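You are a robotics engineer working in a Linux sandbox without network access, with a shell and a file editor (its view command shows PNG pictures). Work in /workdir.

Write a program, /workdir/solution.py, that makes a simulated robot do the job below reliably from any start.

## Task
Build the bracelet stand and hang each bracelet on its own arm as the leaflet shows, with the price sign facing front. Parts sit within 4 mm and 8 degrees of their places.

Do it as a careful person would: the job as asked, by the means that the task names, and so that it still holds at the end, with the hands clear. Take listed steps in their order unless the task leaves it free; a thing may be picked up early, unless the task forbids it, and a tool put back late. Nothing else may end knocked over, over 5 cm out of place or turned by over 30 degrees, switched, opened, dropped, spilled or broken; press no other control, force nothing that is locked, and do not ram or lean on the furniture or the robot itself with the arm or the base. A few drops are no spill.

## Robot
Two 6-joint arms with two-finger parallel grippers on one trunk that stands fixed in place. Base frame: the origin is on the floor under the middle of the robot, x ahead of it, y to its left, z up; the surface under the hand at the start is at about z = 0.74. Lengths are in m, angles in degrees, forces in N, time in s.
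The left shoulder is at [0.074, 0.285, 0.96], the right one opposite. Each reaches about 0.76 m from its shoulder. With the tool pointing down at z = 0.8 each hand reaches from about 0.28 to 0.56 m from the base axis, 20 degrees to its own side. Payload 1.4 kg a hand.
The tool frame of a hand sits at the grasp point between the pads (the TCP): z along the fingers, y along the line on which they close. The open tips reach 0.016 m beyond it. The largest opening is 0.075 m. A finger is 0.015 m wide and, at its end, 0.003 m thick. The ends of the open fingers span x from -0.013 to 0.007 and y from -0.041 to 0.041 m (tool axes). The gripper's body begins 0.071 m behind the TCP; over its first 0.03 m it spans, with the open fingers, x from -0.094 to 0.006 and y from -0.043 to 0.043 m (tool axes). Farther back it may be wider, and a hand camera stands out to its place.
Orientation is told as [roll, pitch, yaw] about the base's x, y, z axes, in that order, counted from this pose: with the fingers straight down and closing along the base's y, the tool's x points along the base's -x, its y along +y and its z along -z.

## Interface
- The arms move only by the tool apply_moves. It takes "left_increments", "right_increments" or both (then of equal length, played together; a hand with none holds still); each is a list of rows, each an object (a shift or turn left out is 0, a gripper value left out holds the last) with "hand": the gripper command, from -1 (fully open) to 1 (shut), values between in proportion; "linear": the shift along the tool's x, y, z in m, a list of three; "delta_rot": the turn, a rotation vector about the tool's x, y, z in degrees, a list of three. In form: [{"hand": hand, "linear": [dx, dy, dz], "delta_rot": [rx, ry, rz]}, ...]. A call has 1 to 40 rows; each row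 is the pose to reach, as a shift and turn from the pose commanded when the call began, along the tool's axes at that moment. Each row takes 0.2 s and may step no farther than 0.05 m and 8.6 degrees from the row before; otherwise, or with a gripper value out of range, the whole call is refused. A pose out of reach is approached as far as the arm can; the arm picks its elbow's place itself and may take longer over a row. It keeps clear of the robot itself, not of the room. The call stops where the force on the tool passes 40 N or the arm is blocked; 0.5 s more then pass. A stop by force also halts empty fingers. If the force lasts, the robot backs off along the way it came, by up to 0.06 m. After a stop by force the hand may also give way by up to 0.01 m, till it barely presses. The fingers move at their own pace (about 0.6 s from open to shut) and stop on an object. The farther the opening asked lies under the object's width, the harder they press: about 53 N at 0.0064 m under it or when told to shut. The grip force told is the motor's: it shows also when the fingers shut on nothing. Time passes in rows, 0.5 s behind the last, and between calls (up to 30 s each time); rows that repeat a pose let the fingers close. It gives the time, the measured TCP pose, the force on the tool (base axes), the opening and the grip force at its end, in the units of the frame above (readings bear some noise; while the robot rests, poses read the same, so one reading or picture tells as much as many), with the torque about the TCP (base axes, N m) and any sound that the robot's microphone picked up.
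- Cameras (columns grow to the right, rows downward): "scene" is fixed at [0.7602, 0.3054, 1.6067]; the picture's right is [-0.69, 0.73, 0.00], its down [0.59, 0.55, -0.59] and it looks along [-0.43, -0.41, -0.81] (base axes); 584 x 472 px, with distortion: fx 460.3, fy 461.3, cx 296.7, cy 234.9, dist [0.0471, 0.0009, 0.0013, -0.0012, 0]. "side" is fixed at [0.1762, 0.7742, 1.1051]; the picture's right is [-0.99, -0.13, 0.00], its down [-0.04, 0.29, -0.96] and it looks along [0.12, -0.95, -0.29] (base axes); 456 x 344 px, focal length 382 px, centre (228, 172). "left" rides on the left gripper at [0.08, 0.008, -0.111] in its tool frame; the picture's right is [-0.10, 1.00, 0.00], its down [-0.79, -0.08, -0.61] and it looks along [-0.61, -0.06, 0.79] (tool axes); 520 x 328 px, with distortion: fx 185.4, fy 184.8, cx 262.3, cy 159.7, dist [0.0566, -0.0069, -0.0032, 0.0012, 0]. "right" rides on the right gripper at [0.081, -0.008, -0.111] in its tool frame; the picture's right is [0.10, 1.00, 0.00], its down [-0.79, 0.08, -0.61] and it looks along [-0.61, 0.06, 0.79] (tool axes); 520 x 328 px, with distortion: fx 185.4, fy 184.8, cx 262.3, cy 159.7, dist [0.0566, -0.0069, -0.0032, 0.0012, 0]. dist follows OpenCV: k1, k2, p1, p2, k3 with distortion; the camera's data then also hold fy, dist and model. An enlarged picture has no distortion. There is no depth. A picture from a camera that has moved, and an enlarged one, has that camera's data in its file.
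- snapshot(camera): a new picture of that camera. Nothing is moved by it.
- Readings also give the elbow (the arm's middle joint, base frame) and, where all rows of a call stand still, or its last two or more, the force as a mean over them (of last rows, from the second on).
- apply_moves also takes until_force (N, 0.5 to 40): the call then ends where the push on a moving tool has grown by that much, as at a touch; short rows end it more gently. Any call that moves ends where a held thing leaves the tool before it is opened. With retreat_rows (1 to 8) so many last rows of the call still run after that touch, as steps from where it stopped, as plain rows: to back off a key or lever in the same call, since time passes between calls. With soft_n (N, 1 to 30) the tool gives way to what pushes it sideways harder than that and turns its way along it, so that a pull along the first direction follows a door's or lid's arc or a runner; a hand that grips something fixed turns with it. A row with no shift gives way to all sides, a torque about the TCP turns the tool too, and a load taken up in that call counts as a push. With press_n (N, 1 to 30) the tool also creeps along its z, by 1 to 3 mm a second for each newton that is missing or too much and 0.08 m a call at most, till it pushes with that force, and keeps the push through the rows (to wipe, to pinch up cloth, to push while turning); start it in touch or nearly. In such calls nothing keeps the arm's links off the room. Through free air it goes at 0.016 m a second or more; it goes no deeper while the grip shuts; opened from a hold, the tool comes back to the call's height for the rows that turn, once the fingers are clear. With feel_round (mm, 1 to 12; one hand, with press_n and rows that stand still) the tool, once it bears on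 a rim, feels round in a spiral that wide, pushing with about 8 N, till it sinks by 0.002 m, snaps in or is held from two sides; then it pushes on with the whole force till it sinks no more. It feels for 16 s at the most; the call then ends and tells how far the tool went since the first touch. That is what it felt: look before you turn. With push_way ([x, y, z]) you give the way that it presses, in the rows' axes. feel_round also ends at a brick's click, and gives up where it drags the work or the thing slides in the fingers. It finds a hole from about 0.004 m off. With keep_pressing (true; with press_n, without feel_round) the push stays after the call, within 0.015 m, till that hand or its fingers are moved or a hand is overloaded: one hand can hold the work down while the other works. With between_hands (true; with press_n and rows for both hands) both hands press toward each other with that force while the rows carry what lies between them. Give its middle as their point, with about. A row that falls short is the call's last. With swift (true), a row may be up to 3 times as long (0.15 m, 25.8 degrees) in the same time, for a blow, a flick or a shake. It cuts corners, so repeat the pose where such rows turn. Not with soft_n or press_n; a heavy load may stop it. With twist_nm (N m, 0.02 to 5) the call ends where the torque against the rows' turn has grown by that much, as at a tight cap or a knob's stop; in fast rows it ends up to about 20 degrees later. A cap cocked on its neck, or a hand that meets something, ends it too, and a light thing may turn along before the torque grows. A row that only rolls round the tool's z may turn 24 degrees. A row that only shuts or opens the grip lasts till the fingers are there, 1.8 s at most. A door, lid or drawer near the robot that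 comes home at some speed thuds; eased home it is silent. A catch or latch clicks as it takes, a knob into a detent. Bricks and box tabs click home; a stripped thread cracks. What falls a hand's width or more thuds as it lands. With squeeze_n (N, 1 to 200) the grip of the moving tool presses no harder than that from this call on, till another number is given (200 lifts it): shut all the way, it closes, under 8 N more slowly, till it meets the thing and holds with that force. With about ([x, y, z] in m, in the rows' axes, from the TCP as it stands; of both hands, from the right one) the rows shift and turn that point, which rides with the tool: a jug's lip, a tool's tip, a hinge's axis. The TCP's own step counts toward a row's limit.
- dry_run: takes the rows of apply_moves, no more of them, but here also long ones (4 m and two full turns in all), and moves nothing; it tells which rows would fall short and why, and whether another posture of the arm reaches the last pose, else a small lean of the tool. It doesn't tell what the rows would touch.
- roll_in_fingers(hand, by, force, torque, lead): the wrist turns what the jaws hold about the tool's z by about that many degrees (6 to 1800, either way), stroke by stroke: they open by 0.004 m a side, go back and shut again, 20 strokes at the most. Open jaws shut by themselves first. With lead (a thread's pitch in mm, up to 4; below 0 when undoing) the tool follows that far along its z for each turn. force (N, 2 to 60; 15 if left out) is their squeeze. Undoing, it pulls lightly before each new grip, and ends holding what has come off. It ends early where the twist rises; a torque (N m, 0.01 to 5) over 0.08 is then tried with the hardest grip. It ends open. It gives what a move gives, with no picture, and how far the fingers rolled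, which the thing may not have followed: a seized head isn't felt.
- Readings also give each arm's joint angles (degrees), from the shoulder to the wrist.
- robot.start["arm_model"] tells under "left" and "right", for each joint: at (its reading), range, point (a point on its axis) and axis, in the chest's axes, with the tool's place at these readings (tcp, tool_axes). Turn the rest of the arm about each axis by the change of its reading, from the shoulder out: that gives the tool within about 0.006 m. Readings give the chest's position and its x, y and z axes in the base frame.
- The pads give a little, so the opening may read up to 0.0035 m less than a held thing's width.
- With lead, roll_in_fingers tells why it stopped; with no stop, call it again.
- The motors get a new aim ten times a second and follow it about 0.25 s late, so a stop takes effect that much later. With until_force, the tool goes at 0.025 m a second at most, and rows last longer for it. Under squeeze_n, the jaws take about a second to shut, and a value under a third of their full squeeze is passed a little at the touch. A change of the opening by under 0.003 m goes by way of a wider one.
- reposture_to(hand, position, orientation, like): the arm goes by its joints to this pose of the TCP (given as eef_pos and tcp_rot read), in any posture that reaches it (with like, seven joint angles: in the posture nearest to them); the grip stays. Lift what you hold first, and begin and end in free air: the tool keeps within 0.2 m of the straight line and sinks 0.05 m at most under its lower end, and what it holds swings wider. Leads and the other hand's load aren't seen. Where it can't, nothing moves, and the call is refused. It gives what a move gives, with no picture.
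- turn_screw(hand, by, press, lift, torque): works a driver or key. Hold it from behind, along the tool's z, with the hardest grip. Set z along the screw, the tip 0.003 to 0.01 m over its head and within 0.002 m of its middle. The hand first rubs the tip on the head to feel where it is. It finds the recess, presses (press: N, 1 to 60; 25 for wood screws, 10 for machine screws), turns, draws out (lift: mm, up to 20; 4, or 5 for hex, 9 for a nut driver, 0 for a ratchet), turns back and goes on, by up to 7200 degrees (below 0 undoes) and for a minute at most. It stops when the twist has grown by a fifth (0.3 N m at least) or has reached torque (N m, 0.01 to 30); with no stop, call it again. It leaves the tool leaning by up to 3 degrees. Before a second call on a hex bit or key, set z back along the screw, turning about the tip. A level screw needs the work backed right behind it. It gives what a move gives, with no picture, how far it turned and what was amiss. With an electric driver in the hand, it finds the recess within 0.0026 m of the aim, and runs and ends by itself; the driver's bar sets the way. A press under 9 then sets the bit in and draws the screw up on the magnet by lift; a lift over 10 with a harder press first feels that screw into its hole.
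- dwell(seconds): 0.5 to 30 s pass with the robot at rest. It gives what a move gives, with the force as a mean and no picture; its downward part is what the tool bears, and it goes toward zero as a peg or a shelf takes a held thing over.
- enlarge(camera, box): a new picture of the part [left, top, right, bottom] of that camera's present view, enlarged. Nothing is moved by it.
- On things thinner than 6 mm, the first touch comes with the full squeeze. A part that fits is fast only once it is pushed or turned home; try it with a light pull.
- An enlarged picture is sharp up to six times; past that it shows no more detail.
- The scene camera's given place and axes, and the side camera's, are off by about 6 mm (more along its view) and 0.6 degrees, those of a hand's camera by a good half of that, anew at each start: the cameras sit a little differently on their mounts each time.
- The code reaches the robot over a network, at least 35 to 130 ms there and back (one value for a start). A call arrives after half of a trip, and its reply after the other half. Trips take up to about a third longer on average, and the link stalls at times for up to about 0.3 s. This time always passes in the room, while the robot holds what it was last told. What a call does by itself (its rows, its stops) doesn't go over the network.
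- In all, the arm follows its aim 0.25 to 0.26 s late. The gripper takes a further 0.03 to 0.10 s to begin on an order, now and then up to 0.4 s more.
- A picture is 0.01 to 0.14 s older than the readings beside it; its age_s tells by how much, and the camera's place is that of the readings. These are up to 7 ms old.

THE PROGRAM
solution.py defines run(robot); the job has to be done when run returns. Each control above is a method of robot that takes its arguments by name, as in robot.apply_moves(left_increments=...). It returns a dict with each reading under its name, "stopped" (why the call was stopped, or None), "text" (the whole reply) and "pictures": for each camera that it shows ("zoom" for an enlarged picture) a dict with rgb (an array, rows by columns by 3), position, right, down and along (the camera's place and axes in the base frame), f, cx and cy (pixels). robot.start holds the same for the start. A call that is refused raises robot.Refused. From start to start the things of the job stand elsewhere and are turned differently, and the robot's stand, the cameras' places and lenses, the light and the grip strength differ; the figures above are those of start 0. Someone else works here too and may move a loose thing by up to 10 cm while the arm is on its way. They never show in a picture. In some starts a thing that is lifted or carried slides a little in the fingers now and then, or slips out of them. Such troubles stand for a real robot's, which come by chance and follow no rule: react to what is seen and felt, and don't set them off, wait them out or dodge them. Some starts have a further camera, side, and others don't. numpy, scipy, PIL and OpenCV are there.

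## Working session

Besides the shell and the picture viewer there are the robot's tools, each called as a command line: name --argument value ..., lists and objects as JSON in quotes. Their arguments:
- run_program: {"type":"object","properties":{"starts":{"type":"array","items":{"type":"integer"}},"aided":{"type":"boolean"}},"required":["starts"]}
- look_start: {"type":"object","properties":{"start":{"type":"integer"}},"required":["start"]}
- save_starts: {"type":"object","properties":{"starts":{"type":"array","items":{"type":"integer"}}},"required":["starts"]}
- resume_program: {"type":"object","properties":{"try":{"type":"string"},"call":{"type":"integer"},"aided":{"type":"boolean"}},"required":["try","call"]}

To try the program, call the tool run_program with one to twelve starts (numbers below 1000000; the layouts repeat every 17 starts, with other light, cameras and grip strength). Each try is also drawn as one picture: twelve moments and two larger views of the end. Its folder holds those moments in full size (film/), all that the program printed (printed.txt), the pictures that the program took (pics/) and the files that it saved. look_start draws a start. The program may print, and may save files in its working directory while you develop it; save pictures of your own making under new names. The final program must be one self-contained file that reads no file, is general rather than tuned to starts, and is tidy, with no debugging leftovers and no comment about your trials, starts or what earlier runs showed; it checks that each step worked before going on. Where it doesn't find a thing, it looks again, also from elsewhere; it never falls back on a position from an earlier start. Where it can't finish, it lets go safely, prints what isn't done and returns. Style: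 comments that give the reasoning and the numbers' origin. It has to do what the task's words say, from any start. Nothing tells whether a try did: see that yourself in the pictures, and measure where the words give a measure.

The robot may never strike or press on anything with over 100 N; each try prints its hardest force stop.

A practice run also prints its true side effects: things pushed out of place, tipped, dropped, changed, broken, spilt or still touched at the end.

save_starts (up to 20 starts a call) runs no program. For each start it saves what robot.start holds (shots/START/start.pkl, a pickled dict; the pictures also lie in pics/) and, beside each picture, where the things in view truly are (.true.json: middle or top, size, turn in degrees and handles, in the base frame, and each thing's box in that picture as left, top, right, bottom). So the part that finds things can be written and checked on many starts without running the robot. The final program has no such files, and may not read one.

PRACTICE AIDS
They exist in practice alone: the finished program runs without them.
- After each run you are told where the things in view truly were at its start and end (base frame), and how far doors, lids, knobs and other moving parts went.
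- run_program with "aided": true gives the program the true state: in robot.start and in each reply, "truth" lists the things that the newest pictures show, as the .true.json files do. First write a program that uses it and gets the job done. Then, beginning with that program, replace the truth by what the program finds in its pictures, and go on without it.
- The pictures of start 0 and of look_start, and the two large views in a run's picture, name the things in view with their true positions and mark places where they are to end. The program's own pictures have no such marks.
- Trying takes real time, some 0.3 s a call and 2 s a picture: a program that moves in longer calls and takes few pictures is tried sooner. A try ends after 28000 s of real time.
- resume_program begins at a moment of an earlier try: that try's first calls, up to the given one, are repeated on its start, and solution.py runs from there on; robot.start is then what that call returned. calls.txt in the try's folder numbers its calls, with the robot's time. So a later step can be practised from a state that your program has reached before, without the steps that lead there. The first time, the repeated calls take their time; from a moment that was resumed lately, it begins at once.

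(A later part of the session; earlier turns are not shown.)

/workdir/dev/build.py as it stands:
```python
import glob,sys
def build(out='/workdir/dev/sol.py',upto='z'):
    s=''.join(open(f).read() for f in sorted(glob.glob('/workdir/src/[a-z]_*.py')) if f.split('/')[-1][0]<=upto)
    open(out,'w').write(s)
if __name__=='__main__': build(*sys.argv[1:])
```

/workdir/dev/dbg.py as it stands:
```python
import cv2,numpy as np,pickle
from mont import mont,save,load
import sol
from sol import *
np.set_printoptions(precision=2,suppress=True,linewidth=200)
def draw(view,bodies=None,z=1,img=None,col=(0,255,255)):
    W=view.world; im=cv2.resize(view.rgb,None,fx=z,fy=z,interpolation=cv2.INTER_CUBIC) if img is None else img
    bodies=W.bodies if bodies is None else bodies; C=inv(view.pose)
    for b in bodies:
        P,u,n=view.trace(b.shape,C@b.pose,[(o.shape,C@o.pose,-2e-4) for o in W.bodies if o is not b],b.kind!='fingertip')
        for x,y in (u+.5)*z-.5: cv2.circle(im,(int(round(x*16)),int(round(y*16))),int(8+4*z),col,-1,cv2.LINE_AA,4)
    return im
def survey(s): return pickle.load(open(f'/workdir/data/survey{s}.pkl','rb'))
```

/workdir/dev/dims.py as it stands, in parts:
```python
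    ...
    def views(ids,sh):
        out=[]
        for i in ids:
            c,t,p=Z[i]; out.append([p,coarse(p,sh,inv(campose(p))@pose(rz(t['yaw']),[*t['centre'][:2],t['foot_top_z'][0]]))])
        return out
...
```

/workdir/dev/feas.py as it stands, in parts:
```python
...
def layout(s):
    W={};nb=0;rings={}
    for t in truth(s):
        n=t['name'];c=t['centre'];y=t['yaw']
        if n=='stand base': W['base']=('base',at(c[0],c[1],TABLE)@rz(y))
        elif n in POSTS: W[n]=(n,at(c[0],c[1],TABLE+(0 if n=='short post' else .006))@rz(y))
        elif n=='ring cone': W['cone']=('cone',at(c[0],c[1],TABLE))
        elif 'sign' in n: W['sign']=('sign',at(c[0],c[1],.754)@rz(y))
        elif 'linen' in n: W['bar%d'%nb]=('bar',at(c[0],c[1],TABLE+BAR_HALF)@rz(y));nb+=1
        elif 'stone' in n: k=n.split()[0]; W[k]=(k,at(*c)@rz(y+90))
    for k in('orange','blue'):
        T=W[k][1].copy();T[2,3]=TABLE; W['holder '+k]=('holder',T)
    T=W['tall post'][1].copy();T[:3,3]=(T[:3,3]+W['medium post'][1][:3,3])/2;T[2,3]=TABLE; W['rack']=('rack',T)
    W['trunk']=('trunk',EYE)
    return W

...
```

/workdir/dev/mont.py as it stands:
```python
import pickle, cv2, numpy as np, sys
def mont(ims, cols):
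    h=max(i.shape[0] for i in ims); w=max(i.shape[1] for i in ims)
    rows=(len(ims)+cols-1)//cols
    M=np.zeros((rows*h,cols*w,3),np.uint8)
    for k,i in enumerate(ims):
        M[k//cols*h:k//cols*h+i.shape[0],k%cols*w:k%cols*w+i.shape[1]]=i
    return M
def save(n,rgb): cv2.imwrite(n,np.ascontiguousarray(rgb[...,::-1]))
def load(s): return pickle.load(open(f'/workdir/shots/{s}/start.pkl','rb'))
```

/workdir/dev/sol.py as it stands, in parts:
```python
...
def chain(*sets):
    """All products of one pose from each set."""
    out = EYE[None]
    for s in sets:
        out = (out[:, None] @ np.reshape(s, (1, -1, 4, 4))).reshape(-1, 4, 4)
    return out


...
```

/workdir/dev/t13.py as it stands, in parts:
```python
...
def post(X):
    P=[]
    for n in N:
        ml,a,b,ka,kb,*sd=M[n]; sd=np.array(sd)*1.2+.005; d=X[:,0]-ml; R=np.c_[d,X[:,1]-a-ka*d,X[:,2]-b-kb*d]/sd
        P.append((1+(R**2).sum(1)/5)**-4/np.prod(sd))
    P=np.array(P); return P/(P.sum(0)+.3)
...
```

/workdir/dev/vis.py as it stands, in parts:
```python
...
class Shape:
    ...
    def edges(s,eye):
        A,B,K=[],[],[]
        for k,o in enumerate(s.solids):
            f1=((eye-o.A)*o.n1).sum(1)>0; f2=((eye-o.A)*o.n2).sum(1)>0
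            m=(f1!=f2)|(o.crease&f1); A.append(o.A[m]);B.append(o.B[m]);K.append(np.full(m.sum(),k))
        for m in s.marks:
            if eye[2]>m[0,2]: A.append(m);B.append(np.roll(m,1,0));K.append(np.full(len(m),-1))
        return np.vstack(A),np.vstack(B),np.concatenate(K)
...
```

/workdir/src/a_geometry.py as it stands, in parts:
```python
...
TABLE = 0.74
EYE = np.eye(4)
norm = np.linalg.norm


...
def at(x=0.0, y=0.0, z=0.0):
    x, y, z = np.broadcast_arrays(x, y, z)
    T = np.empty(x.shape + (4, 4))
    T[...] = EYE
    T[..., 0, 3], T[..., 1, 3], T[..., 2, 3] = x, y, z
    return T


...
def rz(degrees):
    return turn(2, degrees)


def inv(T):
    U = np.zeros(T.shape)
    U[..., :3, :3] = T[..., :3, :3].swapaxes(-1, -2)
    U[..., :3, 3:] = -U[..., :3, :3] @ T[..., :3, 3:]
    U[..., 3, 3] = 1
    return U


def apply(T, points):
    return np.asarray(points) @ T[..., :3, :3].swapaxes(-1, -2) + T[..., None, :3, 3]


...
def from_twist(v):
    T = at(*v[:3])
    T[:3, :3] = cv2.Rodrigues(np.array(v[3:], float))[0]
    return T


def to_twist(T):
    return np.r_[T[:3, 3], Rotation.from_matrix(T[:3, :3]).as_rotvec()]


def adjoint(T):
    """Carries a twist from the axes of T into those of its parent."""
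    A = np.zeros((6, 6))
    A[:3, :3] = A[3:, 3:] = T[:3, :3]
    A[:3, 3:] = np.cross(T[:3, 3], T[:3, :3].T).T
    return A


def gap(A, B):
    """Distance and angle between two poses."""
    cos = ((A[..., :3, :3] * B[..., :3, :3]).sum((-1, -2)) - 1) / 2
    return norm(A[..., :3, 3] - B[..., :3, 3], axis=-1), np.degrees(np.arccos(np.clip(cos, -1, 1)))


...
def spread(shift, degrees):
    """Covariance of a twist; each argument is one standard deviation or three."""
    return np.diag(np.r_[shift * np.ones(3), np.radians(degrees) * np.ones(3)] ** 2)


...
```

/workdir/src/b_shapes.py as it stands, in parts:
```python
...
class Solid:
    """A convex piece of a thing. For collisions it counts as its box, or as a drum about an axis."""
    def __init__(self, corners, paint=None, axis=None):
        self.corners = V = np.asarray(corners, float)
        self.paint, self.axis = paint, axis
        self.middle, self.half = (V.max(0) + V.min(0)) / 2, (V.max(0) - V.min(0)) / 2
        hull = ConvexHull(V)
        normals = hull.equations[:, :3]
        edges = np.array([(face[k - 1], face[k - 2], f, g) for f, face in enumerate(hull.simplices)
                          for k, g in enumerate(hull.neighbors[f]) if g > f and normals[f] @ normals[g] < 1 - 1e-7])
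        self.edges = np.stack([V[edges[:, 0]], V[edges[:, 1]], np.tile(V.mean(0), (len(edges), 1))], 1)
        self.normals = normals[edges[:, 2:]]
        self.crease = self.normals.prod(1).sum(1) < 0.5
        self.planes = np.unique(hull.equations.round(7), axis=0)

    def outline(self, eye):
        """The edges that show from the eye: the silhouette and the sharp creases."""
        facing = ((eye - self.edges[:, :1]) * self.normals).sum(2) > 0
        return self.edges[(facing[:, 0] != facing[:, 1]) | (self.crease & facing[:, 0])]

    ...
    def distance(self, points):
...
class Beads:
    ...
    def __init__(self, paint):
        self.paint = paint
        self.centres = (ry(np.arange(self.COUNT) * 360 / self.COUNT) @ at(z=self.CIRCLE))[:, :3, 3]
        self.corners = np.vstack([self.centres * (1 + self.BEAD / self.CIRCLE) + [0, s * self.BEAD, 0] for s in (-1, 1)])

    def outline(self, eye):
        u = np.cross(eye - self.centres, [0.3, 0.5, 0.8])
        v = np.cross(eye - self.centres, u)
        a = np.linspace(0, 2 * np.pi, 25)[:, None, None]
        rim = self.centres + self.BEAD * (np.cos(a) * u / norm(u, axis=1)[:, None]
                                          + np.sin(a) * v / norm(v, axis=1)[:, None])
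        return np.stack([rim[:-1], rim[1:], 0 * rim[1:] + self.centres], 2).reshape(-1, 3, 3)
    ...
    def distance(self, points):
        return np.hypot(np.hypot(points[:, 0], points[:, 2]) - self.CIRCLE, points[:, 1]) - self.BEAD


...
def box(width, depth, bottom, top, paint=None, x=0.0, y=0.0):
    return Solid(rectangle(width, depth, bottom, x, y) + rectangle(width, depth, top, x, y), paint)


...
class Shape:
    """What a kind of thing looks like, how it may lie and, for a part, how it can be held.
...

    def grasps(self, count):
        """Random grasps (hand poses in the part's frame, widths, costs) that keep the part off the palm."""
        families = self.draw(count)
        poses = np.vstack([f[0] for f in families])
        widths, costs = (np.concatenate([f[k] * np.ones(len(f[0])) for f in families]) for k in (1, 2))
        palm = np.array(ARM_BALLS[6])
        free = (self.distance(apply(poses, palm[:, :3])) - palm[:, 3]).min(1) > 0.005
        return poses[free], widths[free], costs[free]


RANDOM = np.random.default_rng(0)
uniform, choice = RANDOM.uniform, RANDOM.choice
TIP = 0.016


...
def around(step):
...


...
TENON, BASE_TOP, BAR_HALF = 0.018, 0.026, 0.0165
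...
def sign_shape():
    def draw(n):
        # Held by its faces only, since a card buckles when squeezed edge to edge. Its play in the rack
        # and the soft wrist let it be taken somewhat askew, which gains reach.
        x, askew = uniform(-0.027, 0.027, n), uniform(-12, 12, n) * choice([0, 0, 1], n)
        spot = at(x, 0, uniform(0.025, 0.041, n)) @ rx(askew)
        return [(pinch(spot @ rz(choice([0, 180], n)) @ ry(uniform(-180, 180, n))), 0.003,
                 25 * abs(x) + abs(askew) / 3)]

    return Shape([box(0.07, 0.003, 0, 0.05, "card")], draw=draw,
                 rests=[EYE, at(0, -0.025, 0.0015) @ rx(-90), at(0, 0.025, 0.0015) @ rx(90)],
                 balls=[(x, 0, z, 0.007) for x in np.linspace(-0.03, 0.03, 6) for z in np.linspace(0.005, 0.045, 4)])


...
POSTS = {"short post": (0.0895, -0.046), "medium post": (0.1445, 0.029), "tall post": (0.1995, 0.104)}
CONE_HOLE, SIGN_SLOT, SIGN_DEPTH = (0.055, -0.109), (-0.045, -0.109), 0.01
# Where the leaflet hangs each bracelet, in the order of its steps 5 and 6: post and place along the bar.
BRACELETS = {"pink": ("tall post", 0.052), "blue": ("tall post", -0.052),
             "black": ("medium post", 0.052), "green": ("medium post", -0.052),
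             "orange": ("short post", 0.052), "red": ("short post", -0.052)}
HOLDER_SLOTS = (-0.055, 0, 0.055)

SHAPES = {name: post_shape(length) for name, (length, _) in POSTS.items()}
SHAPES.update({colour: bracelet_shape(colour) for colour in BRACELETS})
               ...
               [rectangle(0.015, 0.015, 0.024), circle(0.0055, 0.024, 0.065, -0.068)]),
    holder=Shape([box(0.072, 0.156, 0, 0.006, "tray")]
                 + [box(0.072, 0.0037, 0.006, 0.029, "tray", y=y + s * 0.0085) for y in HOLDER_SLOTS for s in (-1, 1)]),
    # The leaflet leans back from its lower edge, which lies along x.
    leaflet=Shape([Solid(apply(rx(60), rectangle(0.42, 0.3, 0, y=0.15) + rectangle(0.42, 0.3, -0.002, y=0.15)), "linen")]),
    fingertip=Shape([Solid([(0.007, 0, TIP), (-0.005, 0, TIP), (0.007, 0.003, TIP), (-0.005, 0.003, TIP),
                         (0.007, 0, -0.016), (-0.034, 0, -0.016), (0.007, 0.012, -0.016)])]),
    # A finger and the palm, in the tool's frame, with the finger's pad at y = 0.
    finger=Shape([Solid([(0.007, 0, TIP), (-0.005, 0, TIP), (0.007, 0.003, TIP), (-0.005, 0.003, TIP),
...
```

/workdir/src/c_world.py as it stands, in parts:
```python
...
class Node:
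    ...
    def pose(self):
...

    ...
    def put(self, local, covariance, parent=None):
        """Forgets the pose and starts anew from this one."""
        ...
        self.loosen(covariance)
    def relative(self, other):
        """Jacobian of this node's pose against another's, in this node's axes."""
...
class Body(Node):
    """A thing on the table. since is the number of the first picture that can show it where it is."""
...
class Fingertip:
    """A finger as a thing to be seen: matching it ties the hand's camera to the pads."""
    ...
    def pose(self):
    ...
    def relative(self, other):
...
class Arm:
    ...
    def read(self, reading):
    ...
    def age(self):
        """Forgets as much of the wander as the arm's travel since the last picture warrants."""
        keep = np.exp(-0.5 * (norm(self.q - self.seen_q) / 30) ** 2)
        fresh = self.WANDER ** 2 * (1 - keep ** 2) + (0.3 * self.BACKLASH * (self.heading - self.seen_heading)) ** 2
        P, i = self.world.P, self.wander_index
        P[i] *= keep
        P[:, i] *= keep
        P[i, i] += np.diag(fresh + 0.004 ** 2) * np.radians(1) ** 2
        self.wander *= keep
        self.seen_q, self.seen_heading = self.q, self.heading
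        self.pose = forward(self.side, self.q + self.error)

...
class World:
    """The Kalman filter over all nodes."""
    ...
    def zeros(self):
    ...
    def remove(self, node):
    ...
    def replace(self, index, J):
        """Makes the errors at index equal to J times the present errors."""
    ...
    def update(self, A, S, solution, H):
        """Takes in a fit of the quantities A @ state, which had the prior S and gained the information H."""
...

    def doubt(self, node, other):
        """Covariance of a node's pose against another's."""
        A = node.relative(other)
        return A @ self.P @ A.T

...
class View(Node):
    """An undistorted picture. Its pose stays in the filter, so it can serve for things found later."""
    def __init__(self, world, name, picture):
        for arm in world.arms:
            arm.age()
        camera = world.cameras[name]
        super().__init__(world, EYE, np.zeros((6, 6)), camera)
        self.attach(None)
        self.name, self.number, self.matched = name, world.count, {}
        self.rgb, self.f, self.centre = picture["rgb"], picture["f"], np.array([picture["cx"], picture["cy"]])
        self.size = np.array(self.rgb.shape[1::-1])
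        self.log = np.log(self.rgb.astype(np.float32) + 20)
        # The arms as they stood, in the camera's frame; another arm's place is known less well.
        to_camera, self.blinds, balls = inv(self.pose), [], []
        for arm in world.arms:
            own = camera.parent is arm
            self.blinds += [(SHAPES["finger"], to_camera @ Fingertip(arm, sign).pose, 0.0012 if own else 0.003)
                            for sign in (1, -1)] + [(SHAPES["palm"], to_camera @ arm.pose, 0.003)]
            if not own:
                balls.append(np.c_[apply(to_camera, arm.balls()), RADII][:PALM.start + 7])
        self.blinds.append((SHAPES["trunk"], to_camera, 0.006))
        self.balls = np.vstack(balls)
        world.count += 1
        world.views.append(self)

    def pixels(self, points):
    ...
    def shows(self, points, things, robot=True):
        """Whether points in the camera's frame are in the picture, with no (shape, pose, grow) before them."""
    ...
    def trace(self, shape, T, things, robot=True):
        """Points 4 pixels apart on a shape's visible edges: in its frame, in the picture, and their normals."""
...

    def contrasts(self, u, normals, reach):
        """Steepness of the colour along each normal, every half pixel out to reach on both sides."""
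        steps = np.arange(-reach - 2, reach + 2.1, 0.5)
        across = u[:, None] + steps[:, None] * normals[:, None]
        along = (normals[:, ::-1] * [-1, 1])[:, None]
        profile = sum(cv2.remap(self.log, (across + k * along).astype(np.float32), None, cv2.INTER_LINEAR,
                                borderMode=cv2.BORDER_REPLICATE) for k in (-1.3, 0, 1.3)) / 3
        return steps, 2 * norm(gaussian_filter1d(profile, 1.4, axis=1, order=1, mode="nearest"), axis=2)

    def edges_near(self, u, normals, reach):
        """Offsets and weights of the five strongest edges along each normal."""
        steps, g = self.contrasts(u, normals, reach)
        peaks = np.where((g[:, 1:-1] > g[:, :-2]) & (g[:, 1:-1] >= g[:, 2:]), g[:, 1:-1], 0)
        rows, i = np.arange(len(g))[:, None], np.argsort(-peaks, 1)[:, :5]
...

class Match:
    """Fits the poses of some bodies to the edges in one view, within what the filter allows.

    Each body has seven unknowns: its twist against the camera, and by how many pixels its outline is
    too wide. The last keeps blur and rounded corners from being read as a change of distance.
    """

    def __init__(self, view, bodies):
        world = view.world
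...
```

```bash
cd /workdir/src; python - <<'E'
s=open('c_world.py').read()
a=s.index('class Match:')
s=s[:a].rstrip()+'''

    @cached_property
    def clear(self):
        """Mask of the pixels that the robot leaves free, and the table's points under every third pixel."""
        u = np.stack(np.meshgrid(*[np.arange(1, n, 3) for n in self.size]), -1)
        rays = np.c_[(u.reshape(-1, 2) - self.centre) / self.f, np.ones(u.size // 2)]
        points = rays * np.clip((TABLE - self.pose[2, 3]) / np.minimum(rays @ self.pose[2, :3], -1e-3), 0, 2)[:, None]
        return self.shows(points, []).reshape(u.shape[:2]), apply(self.pose, points).reshape(*u.shape[:2], 3)

    @cached_property
    def paints(self):
        """For each paint, how likely each pixel shows it (0 to 255)."""
        free, ground = self.clear
        levels = np.log(cv2.GaussianBlur(self.rgb, (0, 0), 0.6).astype(np.float32) + 8)
        # Most of the work area is bare table, whose colour tells the exposure and the cast.
        work = free & (abs(ground[..., 0] - 0.5) < 0.19) & (abs(ground[..., 1] + 0.05) < 0.6)
        sample = levels[1::3, 1::3][work if work.sum() > 50 else free]
        redness = sample[:, 0] - sample[:, 1]
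        yellow = (redness < 0.33) & (sample[:, 1] - sample[:, 2] > 0.17) & (sample[:, 1] > np.median(sample[:, 1]) - 0.1)
        levels -= np.median(sample[yellow] if yellow.sum() > 20 else sample, 0)
        light, red, blue = levels.mean(2), levels[..., 0] - levels[..., 1], levels[..., 2] - levels[..., 1]
        odds = {}
        for paint, l, r, b, r_slope, b_slope, *sigmas in PAINTS:
            sl, sr, sb = (1.25 * x + 0.006 for x in sigmas)
            d = light - l
            far = (d / sl) ** 2 + ((red - r - r_slope * d) / sr) ** 2 + ((blue - b - b_slope * d) / sb) ** 2
            odds[paint] = odds.get(paint, 0) + (1 + far / 5) ** -4 / (sl * sr * sb)
        total = sum(odds.values()) + 0.3
        return {paint: (255 * p / total).astype(np.uint8) for paint, p in odds.items()}

    def covers(self, body):
        """Mask of the pixels that a body covers, a little widened."""
        mask = np.zeros(self.rgb.shape[:2], np.uint8)
        for piece in (p for solid in body.shape.solids for p in solid.pieces):
            corners = apply(inv(self.pose) @ body.pose, piece)
            if corners[:, 2].min() > 0.02:
                cv2.fillConvexPoly(mask, cv2.convexHull(self.pixels(corners).round().astype(np.int32)), 1)
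        return cv2.dilate(mask, np.ones((5, 5), np.uint8)) > 0


# Colours against the table's, as logarithms, measured under many lights: brightness, red over green,
# blue over green, how the last two change with brightness, and the three standard deviations.
PAINTS = [("table", 0.00, 0.00, 0.00, -0.12, 0.20, 0.11, 0.02, 0.04),
          ("wood", -0.84, 0.30, -0.22, -0.18, 0.34, 0.32, 0.04, 0.07),
          ("wood", -0.38, 0.23, -0.05, -0.18, 0.35, 0.17, 0.03, 0.05),
          ("linen", 0.12, -0.08, 0.20, -0.14, 0.19, 0.18, 0.02, 0.03),
          ("tray", -0.44, 0.11, -0.03, -0.17, 0.29, 0.28, 0.03, 0.07),
          ("dark", -0.72, 0.09, 0.14, -0.17, 0.40, 0.25, 0.03, 0.06),
          ("pink", -0.30, 0.32, 0.38, -0.16, 0.21, 0.28, 0.06, 0.11),
          ("orange", -0.65, 0.33, -0.59, -0.16, 0.52, 0.32, 0.05, 0.21),
          ("green", -0.73, -0.59, -0.26, -0.03, 0.34, 0.27, 0.20, 0.07),
          ("blue", -0.73, -0.30, 0.94, -0.16, -0.04, 0.30, 0.12, 0.16),
          ("red", -0.87, 0.78, 0.09, -0.39, 0.31, 0.34, 0.19, 0.12),
          ("black", -1.25, 0.01, 0.17, -0.14, 0.14, 0.40, 0.07, 0.15)]


class Match:
    """Fits the poses of some bodies to the edges in one view, within what the filter allows.

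    Each body has seven unknowns: its twist against the camera, and by how many pixels its outline is
    too wide. The last keeps blur and rounded corners from being read as a change of distance.
    support is the share of each outline that lies on an edge, length its number of points.
    """

    def __init__(self, view, bodies, tries=1, enough=0.88):
        world = view.world
        self.view, self.bodies = view, bodies
        to_camera = inv(view.pose)
        self.poses = [to_camera @ b.pose for b in bodies]
        self.others = [(b.shape, to_camera @ b.pose, 0.0015) for b in world.bodies
                       if b not in bodies and b.since <= view.number]
        self.A = np.vstack([np.vstack([b.relative(view), np.zeros(world.SIZE)]) for b in bodies])
        pixel = [norm(T[:3, 3]) / view.f for T in self.poses]
        # No shape is true to better than some 0.1 mm, and no picture to better than a part of a pixel.
        self.S = self.A @ world.P @ self.A.T + np.diag(np.concatenate([
            np.r_[[1e-4 + 0.15 * p] * 3, [(1e-4 + 0.15 * p) / b.shape.radius] * 3, 0.3 + 1.2e-4 / p] ** 2
            for b, p in zip(bodies, pixel)]))
        self.prior = np.linalg.inv(self.S)
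        best = None
        # A fit from afar may catch on the wrong edges, so a poor one is tried again from other guesses.
        for attempt in range(tries):
            self.x = np.linalg.cholesky(self.S) @ RANDOM.normal(size=len(self.S)) * (attempt > 0)
            self.support, self.length, self.blur = np.zeros(len(bodies)), np.zeros(len(bodies), int), 0
            for narrow in (0.5 if attempt else 1, 0.25, 0):
                self.sweep(narrow)
            merit = self.score - 0.003 * self.x @ self.prior @ self.x
            if best is None or merit > best[0]:
                best = merit, self.x, self.H, self.support, self.length
            if best[0] > enough or self.blur < 1.5:
                break
        _, self.x, self.H, self.support, self.length = best

    @property
    def score(self):
        return self.support @ self.length / (self.length.sum() + 4)

    def moved(self, k):
        return self.poses[k] @ from_twist(self.x[7 * k:7 * k + 6])

    def slopes(self, T, points, normals):
        """Pixels of the points, and how a twist and a widening move them along their normals."""
        c = apply(T, points)
        g = (np.c_[normals, -(normals * c[:, :2]).sum(1) / c[:, 2]] * self.view.f / c[:, 2:]) @ T[:3, :3]
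        return self.view.pixels(c), np.c_[g, np.cross(points, g), np.ones(len(g))]

    def sweep(self, narrow):
        """Finds the edges near the present outlines and settles on them, from coarse to fine."""
        view, found = self.view, {}
        things = [(b.shape, self.moved(k), -2e-4) for k, b in enumerate(self.bodies)]
        for k, body in enumerate(self.bodies):
            T, block, tip = things[k][1], slice(7 * k, 7 * k + 7), isinstance(body, Fingertip)
            points, u, normals = view.trace(body.shape, T, self.others + things[:k] + things[k + 1:], not tip)
            keep = points[:, 2] > -0.012 if tip else np.ones(len(points), bool)
            self.length[k], self.support[k] = keep.sum(), 0
            if keep.sum() >= 8:
                points, u, normals = points[keep], u[keep], normals[keep]
                J = self.slopes(T, points, normals)[1]
                sigma = np.clip(narrow * np.sqrt(((J @ self.S[block, block]) * J).sum(1).mean()), 1.0, 14)
                found[k] = (points, u, normals, sigma, *view.edges_near(u, normals, int(2.5 * sigma) + 1, tip))
                self.blur = max(self.blur, sigma)
        for share in np.linspace(1, 0, 6):
            self.H, pull = 0 * self.S, np.zeros(len(self.S))
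            for k, (points, u, normals, sigma, offsets, weights) in found.items():
                block, width = slice(7 * k, 7 * k + 7), max(0.7, 1.3 * sigma * 0.35 ** (1 - share))
                now, J = self.slopes(self.moved(k), points, normals)
                misses = offsets - (((now - u) * normals).sum(1) + self.x[7 * k + 6])[:, None]
                w = weights * np.exp(-0.5 * (misses / width) ** 2)
                total = w.sum(1)
                trust = total / (total + 0.3)
                self.support[k] = (trust > 0.35).mean()
                # Neighbouring points err alike, so each counts as less sharp than it is.
                Jw = J.T * trust / (1.5 * width) ** 2
                self.H[block, block], pull[block] = Jw @ J, Jw @ ((w * misses).sum(1) / (total + 1e-9))
            self.x = self.x + np.linalg.solve(self.H + self.prior, pull - self.prior @ self.x)

    def commit(self):
        self.view.world.update(self.A, self.S, self.x, self.H)
        self.view.matched.update(zip(self.bodies, zip(self.support, self.length)))
'''
s=s.replace('''    def contrasts(self, u, normals, reach):
        """Steepness of the colour along each normal, every half pixel out to reach on both sides."""
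        steps''','''    def edges_near(self, u, normals, reach, dark):
        """Offsets and weights of the five strongest edges along each normal; if dark, only out of black."""
        steps''')
s=s.replace('''        return steps, 2 * norm(gaussian_filter1d(profile, 1.4, axis=1, order=1, mode="nearest"), axis=2)

    def edges_near(self, u, normals, reach):
        """Offsets and weights of the five strongest edges along each normal."""
        steps, g = self.contrasts(u, normals, reach)
''','''        slope = 2 * gaussian_filter1d(profile, 1.4, axis=1, order=1, mode="nearest")
        g = norm(slope, axis=2)
        if dark:
            g *= (slope.sum(2) > 0) & (np.roll(profile[..., 0], 6, 1) < np.log(125))
''')
s=s.replace('''    def doubt(self, node, other):''','''    def snapshot(self):
        return self.P.copy(), [(owner, dict(vars(owner))) for owner in dict.fromkeys(self.owners) if owner]

    def restore(self, snapshot):
        self.P = snapshot[0].copy()
        for owner, state in snapshot[1]:
            vars(owner).update(state)

    def doubt(self, node, other):''')
s=s.replace("self.view.matched.update(zip(self.bodies, zip(self.support, self.length)))","self.view.matched = {**self.view.matched, **dict(zip(self.bodies, zip(self.support, self.length)))}")
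s=s.replace("        self.wander *= keep\n","        self.wander = self.wander * keep\n")
s=s.replace('''        self.log = np.log(self.rgb.astype(np.float32) + 20)
''','').replace("cv2.remap(self.log, (across + k * along).astype(np.float32), None, cv2.INTER_LINEAR,\n                                borderMode=cv2.BORDER_REPLICATE) for k in (-1.3, 0, 1.3)) / 3",
"cv2.remap(self.rgb, (across + k * along).astype(np.float32), None, cv2.INTER_LINEAR,\n                                borderMode=cv2.BORDER_REPLICATE).astype(np.float32) for k in (-1.3, 0, 1.3))\n        profile = np.log(profile / 3 + 20)")
s=s.replace('self.rgb, self.f, self.centre = picture["rgb"], picture["f"], np.array([picture["cx"], picture["cy"]])','self.rgb, self.f = np.ascontiguousarray(picture["rgb"]), picture["f"]\n        self.centre = np.array([picture["cx"], picture["cy"]])')
open('c_world.py','w').write(s)
s=open('a_geometry.py').read()
s=s.replace("import cv2\n","from functools import cached_property\n\nimport cv2\n")
open('a_geometry.py','w').write(s)
s=open('b_shapes.py').read()
s=s.replace('''        self.paint, self.axis = paint, axis
''','''        self.paint, self.axis, self.pieces = paint, axis, [V]
''')
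s=s.replace('''    def outline(self, eye):
        """The edges that show''','''    def interior(self):
        points = self.middle + self.half * uniform(-1, 1, (600, 3))
        return points[(points @ self.planes[:, :3].T + self.planes[:, 3]).max(1) < -min(0.0045, self.half.min() / 2)]

    def outline(self, eye):
        """The edges that show''')
s=s.replace('''for s in (-1, 1)])

    def outline(self, eye):
        u =''','''for s in (-1, 1)])
        self.pieces = self.centres[:, None] + self.BEAD * np.vstack([np.eye(3), -np.eye(3)])

    def interior(self):
        return self.centres

    def outline(self, eye):
        u =''')
s=s.replace('''RANDOM = np.random.default_rng(0)
uniform, choice = RANDOM.uniform, RANDOM.choice
TIP = 0.016
''','''TIP = 0.016
''')
s=s.replace('''    def grasps(self, count):''','''    @cached_property
    def spots(self):
        """Some twenty points (paint, place) spread through the shape."""
        spots = [(s.paint, p) for s in self.solids for p in s.interior()]
        places, chosen = np.array([p for _, p in spots]), [0]
        while len(chosen) < 20:
            chosen.append(cdist(places, places[chosen]).min(1).argmax())
        return [spots[i] for i in chosen]

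    def grasps(self, count):''')
s=s.replace('''fingertip=Shape([Solid([(0.007, 0, TIP), (-0.005, 0, TIP), (0.007, 0.003, TIP), (-0.005, 0.003, TIP),
                         (0.007, 0, -0.016), (-0.034, 0, -0.016), (0.007, 0.012, -0.016)])]),''','''fingertip=Shape([FINGERTIP]),''')
s=s.replace('''Shape([Solid([(0.007, 0, TIP), (-0.005, 0, TIP), (0.007, 0.003, TIP), (-0.005, 0.003, TIP),
                         (0.007, 0, -0.016), (-0.034, 0, -0.016), (0.007, 0.012, -0.016)]),
''','''Shape([FINGERTIP,
''')
s=s.replace('''SHAPES = {name:''','''FINGERTIP = Solid([(x, y, TIP) for x in (0.006, -0.005) for y in (0, 0.003)]
                  + [(0.006, 0, -0.016), (-0.031, 0, -0.016), (0.006, 0.0095, -0.016)])
FINGERTIP.crease[:] = False

SHAPES = {name:''')
s=s.replace('''    holder=Shape([box(0.072, 0.156, 0, 0.006, "tray")]
                 + [box(0.072, 0.0037, 0.006, 0.029, "tray", y=y + s * 0.0085) for y in HOLDER_SLOTS for s in (-1, 1)]),''','''    # The part of a holder that one bracelet stands in.
    slot=Shape([box(0.072, 0.05, 0, 0.006, "tray")]
               + [box(0.072, 0.0037, 0.006, 0.029, "tray", y=y) for y in (-0.0085, 0.0085)]),''').replace("HOLDER_SLOTS = (-0.055, 0, 0.055)\n","")
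s=s.replace('"card")], draw','"linen")], draw')
open('b_shapes.py','w').write(s)
s=open('a_geometry.py').read()
s=s.replace("norm = np.linalg.norm\n","RANDOM = np.random.default_rng(0)\nnorm, uniform, choice = np.linalg.norm, RANDOM.uniform, RANDOM.choice\n")
open('a_geometry.py','w').write(s)
E
cat > d_finding.py <<'E'


# ------------------------------------------------------------------------------------- finding things

GRID = 0.004
WORK_AREA = (0.12, 0.96, -0.76, 0.64)


class Evidence:
    """How well some views agree that a place holds a paint that no known thing accounts for."""

    def __init__(self, views, area, without=None):
        self.xs, self.ys = np.arange(*area[:2], GRID), np.arange(*area[2:], GRID)
        self.views, self.layers, self.images = views, {}, {}
        self.covers = [[(b, v.covers(b)) for b in v.world.bodies if b is not without and b.since <= v.number]
                       for v in views]

    def image(self, k, paint):
        """Two channels: the paint's likelihood times the pixel's weight, and that weight."""
        if (k, paint) not in self.images:
            view = self.views[k]
            p = view.paints[paint]
            weight = cv2.resize(view.clear[0].astype(np.uint8) * 255, None, fx=3, fy=3, interpolation=cv2.INTER_NEAREST)
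            weight = np.pad(weight, (0, 2))[:p.shape[0], :p.shape[1]]
            for body, mask in self.covers[k]:
                alike = any(s.paint == paint for s in body.shape.solids)
                weight[mask] = 0 if alike else np.minimum(weight[mask], p[mask])
            self.images[k, paint] = np.dstack([cv2.multiply(p, weight, scale=1 / 255), weight])
        return self.images[k, paint]

    def layer(self, paint, z):
        if (paint, z) not in self.layers:
            total = np.zeros((len(self.ys), len(self.xs), 2), np.float32)
            cells = np.array([[GRID, 0, self.xs[0]], [0, GRID, self.ys[0]], [0, 0, z], [0, 0, 1]])
            for k, view in enumerate(self.views):
                to_camera = inv(view.pose)[:3] @ cells
                lens = np.array([[view.f, 0, view.centre[0]], [0, view.f, view.centre[1]], [0, 0, 1]])
                seen = cv2.warpPerspective(self.image(k, paint), lens @ to_camera, total.shape[1::-1],
                                           flags=cv2.INTER_LINEAR | cv2.WARP_INVERSE_MAP)
                depth = to_camera[2, 0] * np.arange(len(self.xs)) + to_camera[2, 1] * np.arange(len(self.ys))[:, None]
                total += seen * (depth + to_camera[2, 2] > 0.03)[..., None]
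            self.layers[paint, z] = total[..., 0] / (total[..., 1] + 180)
        return self.layers[paint, z]

    def candidates(self, shape, rest, count):
        """The best (score, pose) for a shape in a resting pose, over all places and headings."""
        spots = apply(rest, [p for _, p in shape.spots])
        pad = int(abs(spots[:, :2]).max() * 1.5 / GRID) + 1
        layers = [np.pad(self.layer(paint, round(z / 0.005) * 0.005), pad)
                  for (paint, _), z in zip(shape.spots, spots[:, 2])]
        rows, columns = len(self.ys), len(self.xs)
        best, heading = np.zeros((rows, columns)), np.zeros((rows, columns))
        for yaw in around(np.clip(2 * GRID / shape.radius * 57, 4, 12) // 2 * 2):
            steps = pad + np.round(apply(rz(yaw), spots)[:, :2] / GRID).astype(int)
            score = sum(layer[j:j + rows, i:i + columns] for layer, (i, j) in zip(layers, steps)) / len(layers)
            heading[score > best] = yaw
            best = np.maximum(best, score)
        peaks = np.argwhere((best == maximum_filter(best, 7)) & (best > 0.15))
        found = [(best[j, i], at(self.xs[i], self.ys[j]) @ rz(heading[j, i]) @ rest) for j, i in peaks]
        return sorted(found, key=lambda c: -c[0])[:count]


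def resting(pose, shift, degrees, rock=0.2):
    """Covariance, in its own axes, of a thing that lies on a level surface."""
    A = adjoint(inv(at(*pose[:3, 3])) @ pose)
    return A.T @ spread([shift, shift, 0.0003], [rock, rock, degrees]) @ A


def in_sight(view, body):
    """Roughly how many pixels of the body's outline a view could show."""
    spots = apply(inv(view.pose) @ body.pose, [p for _, p in body.shape.spots])
    return view.shows(spots, []).mean() * body.shape.radius * view.f / norm(spots.mean(0))


def confirm(body, views, most=5, tries=4):
    """Fits a body in the views that show it best; gives the share of its outlines that lie on edges."""
    ranked = sorted(((in_sight(v, body), v.number, v) for v in views if body not in v.matched), reverse=True)
    found = total = 0
    for size, _, view in ranked[:most]:
        if size > 3:
            match = Match(view, [body], tries)
            found, total = found + match.support[0] * match.length[0], total + match.length[0]
            if match.support[0] > 0.6:
                match.commit()
    return found / (total + 8)


def best_guess(body, views, guesses, most=4, tries=4):
    """Puts the body at the best of some (colour score, pose, covariance, parent); gives its edge support."""
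    world = body.world
    before, best = world.snapshot(), (0, 0, None)
    for colour, *guess in guesses:
        if colour + 1 > best[0]:
            body.put(*guess)
            for view in views:
                view.matched = {b: m for b, m in view.matched.items() if b is not body}
            support = confirm(body, views, most, tries)
            if colour + support > best[0]:
                best = colour + support, support, world.snapshot()
            world.restore(before)
    if best[2] is not None:
        world.restore(best[2])
    return best[1]
E
cd ../dev; sed -i "s/    for k in('orange','blue'):/    for k in BRACELETS:/; s/('holder',T)/('slot',T)/" feas.py; python build.py; cat > t14.py <<'E'
from dbg import *
from feas import layout
import time,sys
def start(s,skip=(1,)):
    W=World(load(s)); i=0; V=[]
    for h,k,r,p in survey(s):
        for a in W.arms: a.read(r)
        if k in('open','shut'):
            v=View(W,h,p); arm=W.cameras[h].parent; m0=W.cameras[h].local; m=Match(v,[Fingertip(arm,1),Fingertip(arm,-1)],6,.8); 
            if m.score>.55: m.commit()
            W.remove(v); W.tips=getattr(W,'tips',[])+[(m.score,to_twist(inv(m0)@W.cameras[h].local)*[1e3,1e3,1e3,57,57,57])]
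        elif k=='view':
            if i%7 not in skip: V.append(View(W,h,p))
            i+=1
    return W,V
if __name__=='__main__':
  M=[]
  for s in range(17):
    W,V=start(s); L=layout(s); t0=time.time(); M+=[t[1] for t in W.tips[:2]]
    c=Evidence(V,WORK_AREA).candidates(SHAPES['base'],at(z=TABLE),2); t1=time.time()
    b=Body(W,'base',EYE,0*np.eye(6))
    sup=best_guess(b,V,[(sc,T@F,resting(T,.012,4)) for sc,T in c[:1] for F in (EYE,rz(180))],12,10)
    print(s,'tips',np.array([t[0] for t in W.tips]),'cand',[round(x[0],2) for x in c],'%.0f %.0f'%tuple(np.array(gap(c[0][1],L['base'][1]))*[1e3,1]),'sup %.2f'%sup,to_twist(inv(L['base'][1])@b.pose)[[0,1,5]]*[1e3,1e3,57],np.array([v.matched.get(b,(0,))[0] for v in V]).round(1),'%.1f %.1f'%(t1-t0,time.time()-t1))
  print(np.mean(M,0),np.std(M,0))
E
python t14.py
```

```text
0 tips [0.94 0.93 0.19 0.23] cand [np.float64(0.67), np.float64(0.64)] 35 0 sup 0.95 [ 4.16 -9.71 -1.88] [0.  1.  0.  1.  0.9 1.  1.  1.  1.  0.9 1.  0.9] 0.4 0.4
1 tips [0.94 0.88 0.3  0.25] cand [np.float64(0.76), np.float64(0.75)] 12 173 sup 0.99 [-0.54 11.63 -0.28] [1. 1. 1. 1. 1. 1. 1. 1. 1. 1. 1. 1.] 0.4 0.6
2 tips [0.93 0.93 0.3  0.35] cand [np.float64(0.76), np.float64(0.45)] 8 178 sup 0.99 [ 0.22 13.9  -0.4 ] [1. 1. 1. 1. 1. 1. 1. 1. 1. 1. 1. 1.] 0.4 0.6
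3 tips [0.93 0.95 0.4  0.18] cand [np.float64(0.77), np.float64(0.55)] 6 4 sup 0.99 [-3.51  2.87  0.21] [1. 1. 0. 1. 1. 1. 1. 1. 1. 1. 1. 1.] 0.4 0.5
4 tips [0.95 0.96 0.42 0.28] cand [np.float64(0.77), np.float64(0.44)] 6 174 sup 0.99 [-5.56 11.86  0.19] [1. 1. 1. 1. 1. 1. 1. 1. 1. 1. 1. 1.] 0.4 0.5
5 tips [0.92 0.94 0.22 0.24] cand [np.float64(0.76), np.float64(0.75)] 13 7 sup 0.99 [ 1.59 -9.81 -0.78] [1. 1. 1. 1. 1. 1. 1. 1. 1. 1. 1. 1.] 0.4 0.6
6 tips [0.96 0.9  0.21 0.24] cand [np.float64(0.79), np.float64(0.77)] 14 177 sup 0.99 [ 0.71 -3.18 -0.51] [1. 1. 1. 1. 1. 1. 1. 1. 1. 1. 1. 1.] 0.5 0.5
7 tips [0.93 0.85 0.31 0.27] cand [np.float64(0.83), np.float64(0.63)] 8 0 sup 0.99 [0.17 2.73 0.09] [1. 1. 1. 1. 1. 1. 1. 1. 1. 1. 1. 1.] 0.4 0.6
8 tips [0.96 0.78 0.23 0.3 ] cand [np.float64(0.76), np.float64(0.44)] 10 4 sup 0.99 [ 7.91  4.14 -1.59] [1. 1. 1. 1. 1. 1. 1. 1. 1. 1. 1. 1.] 0.4 0.6
9 tips [0.93 0.9  0.25 0.12] cand [np.float64(0.85), np.float64(0.63)] 4 3 sup 0.99 [0.98 3.82 0.02] [1. 1. 1. 1. 1. 1. 1. 1. 1. 1. 1. 1.] 0.4 0.6
10 tips [0.96 0.85 0.24 0.24] cand [np.float64(0.73), np.float64(0.52)] 12 2 sup 0.95 [ 8.07  7.29 -1.44] [1.  1.  1.  1.  1.  1.  0.6 1.  1.  1.  1.  1. ] 0.4 0.6
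11 tips [0.94 0.86 0.34 0.25] cand [np.float64(0.78), np.float64(0.77)] 32 170 sup 0.99 [ 5.44 -5.68  1.05] [1. 1. 1. 1. 1. 1. 1. 1. 1. 1. 1. 1.] 0.4 0.6
12 tips [0.93 0.89 0.24 0.23] cand [np.float64(0.82), np.float64(0.52)] 14 2 sup 0.99 [ 2.37 -4.81 -0.66] [1. 1. 1. 1. 1. 1. 1. 1. 1. 1. 1. 1.] 0.5 0.6
13 tips [0.94 0.88 0.23 0.25] cand [np.float64(0.8), np.float64(0.48)] 16 0 sup 0.99 [-5.04 -2.1  -0.92] [1. 1. 0. 1. 1. 1. 1. 1. 1. 1. 1. 1.] 0.5 0.5
14 tips [0.97 0.9  0.3  0.27] cand [np.float64(0.71), np.float64(0.49)] 9 173 sup 0.92 [-13.03   0.76   2.57] [0.7 0.7 1.  1.  1.  1.  1.  1.  1.  1.  1.  1. ] 0.4 0.6
15 tips [0.96 0.92 0.28 0.29] cand [np.float64(0.72), np.float64(0.7)] 25 177 sup 0.95 [ 1.7  -6.63  0.07] [0.  1.  1.  1.  0.9 1.  1.  1.  1.  1.  1.  1. ] 0.4 0.7
16 tips [0.96 0.9  0.27 0.22] cand [np.float64(0.73), np.float64(0.51)] 5 6 sup 0.98 [ 5.69  7.31 -0.77] [1. 1. 1. 1. 1. 0. 1. 1. 1. 1. 1. 1.] 0.4 0.6
[ 0.62 -1.89 -0.43 -0.54  0.05 -0.07] [2.08 2.   3.23 0.1  0.11 0.2 ]
```

```bash
cd /workdir/src; python - <<'E'
s=open('c_world.py').read()
s=s.replace('''        pixel = [norm(T[:3, 3]) / view.f for T in self.poses]
        # No shape is true to better than some 0.1 mm, and no picture to better than a part of a pixel.
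        self.S = self.A @ world.P @ self.A.T + np.diag(np.concatenate([
            np.r_[[1e-4 + 0.15 * p] * 3, [(1e-4 + 0.15 * p) / b.shape.radius] * 3, 0.3 + 1.2e-4 / p] ** 2
            for b, p in zip(bodies, pixel)]))
''','''        # No shape is true to better than some 0.1 mm (a finger's slopes to some degrees), and no picture
        # to better than a part of a pixel.
        noise = []
        for body, T in zip(bodies, self.poses):
            pixel = norm(T[:3, 3]) / view.f
            shift = 1e-4 + 0.15 * pixel
            tilt = 0.04 if isinstance(body, Fingertip) else shift / body.shape.radius
            noise += [shift] * 3 + [tilt] * 3 + [0.3 + 1.2e-4 / pixel]
        self.S = self.A @ world.P @ self.A.T + np.diag(noise) ** 2
''')
open('c_world.py','w').write(s)
E
cd ../dev; python build.py; cat > t15.py <<'E'
from dbg import *
M=[];X=[];ims=[]
for s in range(17):
    W=World(load(s))
    for h,k,r,p in survey(s):
        if k!='open': continue
        for a in W.arms: a.read(r)
        v=View(W,h,p); arm=W.cameras[h].parent; m0=W.cameras[h].local; tips=[Fingertip(arm,1),Fingertip(arm,-1)]; m=Match(v,tips,6,.8); m.commit()
        M.append(np.r_[to_twist(inv(m0)@W.cameras[h].local)*[1e3,1e3,1e3,57,57,57],m.score,m.x[6],np.degrees(m.x[3:6]),np.degrees(m.x[10:13])])
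        if s<3:
            im=draw(v,tips,3)
            for t in tips:
                u=(v.pixels(apply(inv(v.pose)@t.pose,[[0,0,.008]]))[0]*3).astype(int); x0=np.clip(u[0]-110,0,1560-220); ims.append(im[max(u[1]-150,0):u[1]+120,x0:x0+220])
M=np.array(M); print(M.mean(0),'\n',M.std(0),'\n',M[::2].mean(0),'\n',M[1::2].mean(0)); print(np.sqrt(np.diag(W.doubt(W.cameras[h],arm)))*[1e3,1e3,1e3,57,57,57])
save('../v/a.png',mont(ims,6))
E
python t15.py
```

```text
[ 0.67 -1.01 -0.14 -0.07  0.03 -0.03  0.93 -0.06  0.02  1.76 -0.47  0.15  1.79 -0.68] 
 [1.95 1.84 3.19 0.08 0.1  0.15 0.04 0.18 0.44 0.6  0.33 0.49 0.54 0.24] 
 [ 0.72 -1.24  0.09 -0.06  0.05 -0.12  0.95 -0.15  0.26  2.17 -0.61 -0.11  1.38 -0.59] 
 [ 0.62 -0.77 -0.36 -0.07  0.01  0.06  0.91  0.03 -0.22  1.34 -0.33  0.4   2.19 -0.76]
[52.29 35.15 23.03  2.02  2.66  2.45]
```

View /workdir/v/a.png

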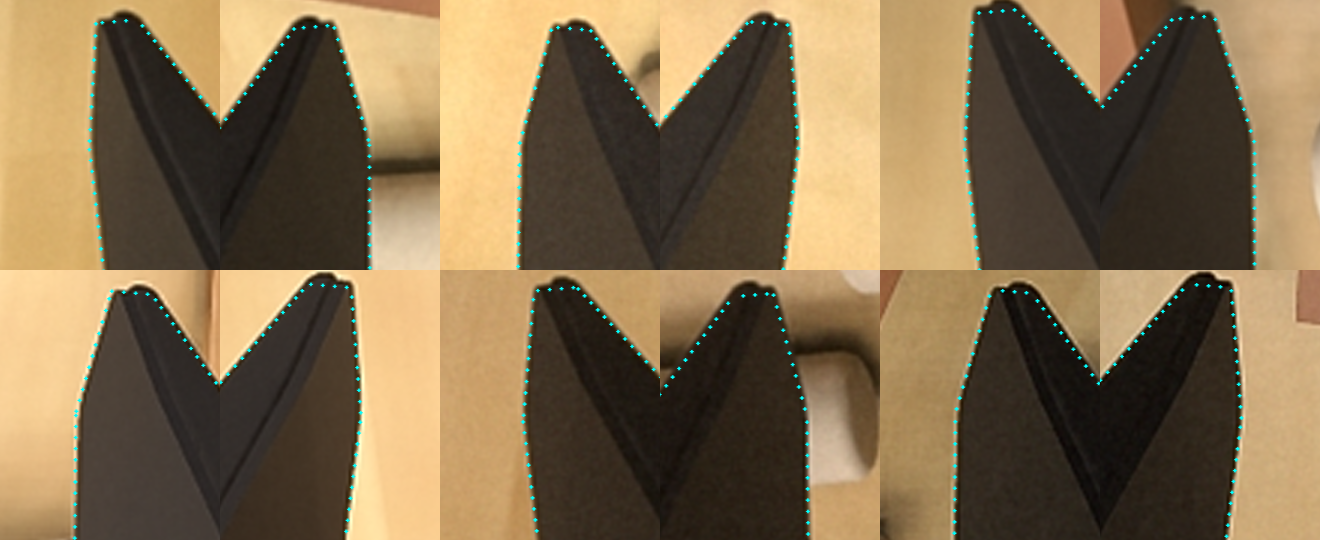

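```bash
cd /workdir/src; python - <<'E'
s=open('b_shapes.py').read()
s=s.replace('''FINGERTIP = Solid([(x, y, TIP) for x in (0.006, -0.005) for y in (0, 0.003)]
                  + [(0.006, 0, -0.016), (-0.031, 0, -0.016), (0.006, 0.0095, -0.016)])''','''FINGERTIP = Solid([(x, y, 0.0155) for x in (0.0059, -0.0051) for y in (0, 0.003)]
                  + [(0.0049, 0, -0.0165), (-0.0321, 0, -0.0165), (0.0049, 0.0095, -0.0165)])''')
s=s.replace('''    # The leaflet leans''','''    carton=Shape([box(0.13, 0.16, 0, 0.09, "tray")]),
    # The leaflet leans''')
s=s.replace('''HOLDER''','HOLDER')
s=s.replace('''# Where the leaflet hangs''','''# The rack's holes, as the poses of what stands in them.
RACK_SEATS = {"cone": [at(0.065, -0.068, 0.012)], "sign": [at(-0.04, -0.068, 0.024 - SIGN_DEPTH)],
              **{post: at([-0.07, 0, 0.07], 0, 0.024 - TENON) for post in POSTS}}
# Where the leaflet hangs''')
open('b_shapes.py','w').write(s)
s=open('d_finding.py').read()
s=s.replace('''    def candidates(self''','''    def score(self, shape, pose):
        places = apply(pose, [p for _, p in shape.spots])
        i = np.clip(np.searchsorted(self.xs, places[:, 0] - GRID / 2), 0, len(self.xs) - 1)
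        j = np.clip(np.searchsorted(self.ys, places[:, 1] - GRID / 2), 0, len(self.ys) - 1)
        return np.mean([self.layer(paint, z)[row, column]
                        for (paint, _), z, row, column in zip(shape.spots, places[:, 2], j, i)])

    def candidates(self''')
s=s.replace('''    def layer(self, paint, z):
''','''    def layer(self, paint, z):
        z = round(z / 0.005) * 0.005
''').replace('''        layers = [np.pad(self.layer(paint, round(z / 0.005) * 0.005), pad)
                  for (paint, _), z in zip(shape.spots, spots[:, 2])]''','''        layers = [np.pad(self.layer(paint, z), pad) for (paint, _), z in zip(shape.spots, spots[:, 2])]''')
s+='''

def guesses_for(body, evidence, rests, count=3):
    """Likely places of a body, best first: (colour score, pose, covariance, parent)."""
    kind, shape, guesses = body.kind, body.shape, []
    rack = next((b for b in body.world.bodies if b.kind == "rack"), None)
    for seat in RACK_SEATS.get(kind, ()) if rack else ():
        if all(norm(b.pose[:3, 3] - (rack.pose @ seat)[:3, 3]) > 0.01 for b in body.world.bodies if b is not body):
            # The sign has play in its slot, and the cone may face any way.
            guesses.append((evidence.score(shape, rack.pose @ seat) + 0.15, seat,
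                            spread(0.0005, [2.0 if kind == "sign" else 0.4, 0.4, 0.7]), rack))
    for rest in rests:
        for score, pose in evidence.candidates(shape, rest, count):
            # Colours alone tell neither an end from the other nor the turn of so slim a thing as a post.
            upright = kind in POSTS and abs(pose[2, 2]) > 0.9
            for yaw in (0, 30, 60) if upright else (0, 180) if kind in ("base", "rack") else (0,):
                turned = at(*apply(pose, [shape.middle])[0]) @ rz(yaw) @ at(*-apply(pose, [shape.middle])[0]) @ pose
                covariance = resting(turned, 0.003 + shape.radius / 16, 12 if upright else 4)
                if kind in BRACELETS:
                    covariance += spread(0.0007, [2, 6, 0])
                guesses.append((score, turned, covariance, None))
    return sorted(guesses, key=lambda g: -g[0])
'''
open('d_finding.py','w').write(s)
E
cd ../dev; python build.py; cat > t16.py <<'E'
from t14 import *
def stock(s):
    W,V=start(s); L=layout(s); t0=time.time(); out=[]
    for kind in ['base','rack','tall post','medium post','sign',*BRACELETS,'leaflet','bar','bar','bar','cone','short post','carton']:
        b=Body(W,kind,at(z=-1),0*np.eye(6)); E=Evidence(V,WORK_AREA,b)
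        G=guesses_for(b,E,[at(z=TABLE)@b.shape.rests[0]],1 if kind=='base' else 3)
        sup=best_guess(b,V,G,*((12,10) if kind=='base' else (4,3)))
        if kind in BRACELETS:
            T=b.pose; Body(W,'slot',at(T[0,3],T[1,3],TABLE)@rz(np.degrees(np.arctan2(-T[0,1],T[1,1]))),0*np.eye(6))
        if kind=='base': fix=L['base'][1]@inv(b.pose)
        c=[T for k,T in L.values() if k==kind]
        if c:
            d,a=gap(chain(np.array(c),b.shape.turns),fix@b.pose); i=np.argmin(d+a/1000); 
            out.append(f'{kind[:3]} {E.score(b.shape,b.pose):.2f} {sup:.2f} {d[i]*1e3:.0f}/{a[i]:.0f}' +('!!' if d[i]>.012 or a[i]>10 else ''))
        else: out.append(f'{kind[:3]} {E.score(b.shape,b.pose):.2f} {sup:.2f}')
    print(s,'|'.join(out),'%.0fs'%(time.time()-t0),flush=True)
    return W,V
if __name__=='__main__':
    ims=[]
    for s in map(int,sys.argv[1:]):
        W,V=stock(s); ims+=[draw(V[i],W.bodies[-1:]+[b for b in W.bodies if b.kind=='leaflet']) for i in (4,7,8)]
    save('../v/a.png',mont(ims[:12],3))
E
python t16.py 0 3 7 13
```

```text
Traceback (most recent call last):
  File "/workdir/dev/t16.py", line 21, in <module>
    W,V=stock(s); ims+=[draw(V[i],W.bodies[-1:]+[b for b in W.bodies if b.kind=='leaflet']) for i in (4,7,8)]
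        ~~~~~^^^
  File "/workdir/dev/t16.py", line 6, in stock
    G=guesses_for(b,E,[at(z=TABLE)@b.shape.rests[0]],1 if kind=='base' else 3)
  File "/workdir/dev/sol.py", line 1092, in guesses_for
    for score, pose in evidence.candidates(shape, rest, count):
                       ~~~~~~~~~~~~~~~~~~~^^^^^^^^^^^^^^^^^^^^
  File "/workdir/dev/sol.py", line 1024, in candidates
    spots = apply(rest, [p for _, p in shape.spots])
                                       ^^^^^^^^^^^
  File "/workdir/dev/sol.py", line 356, in spots
    chosen.append(cdist(places, places[chosen]).min(1).argmax())
                                ~~~~~~^^^^^^^^
IndexError: index 0 is out of bounds for axis 0 with size 0
```

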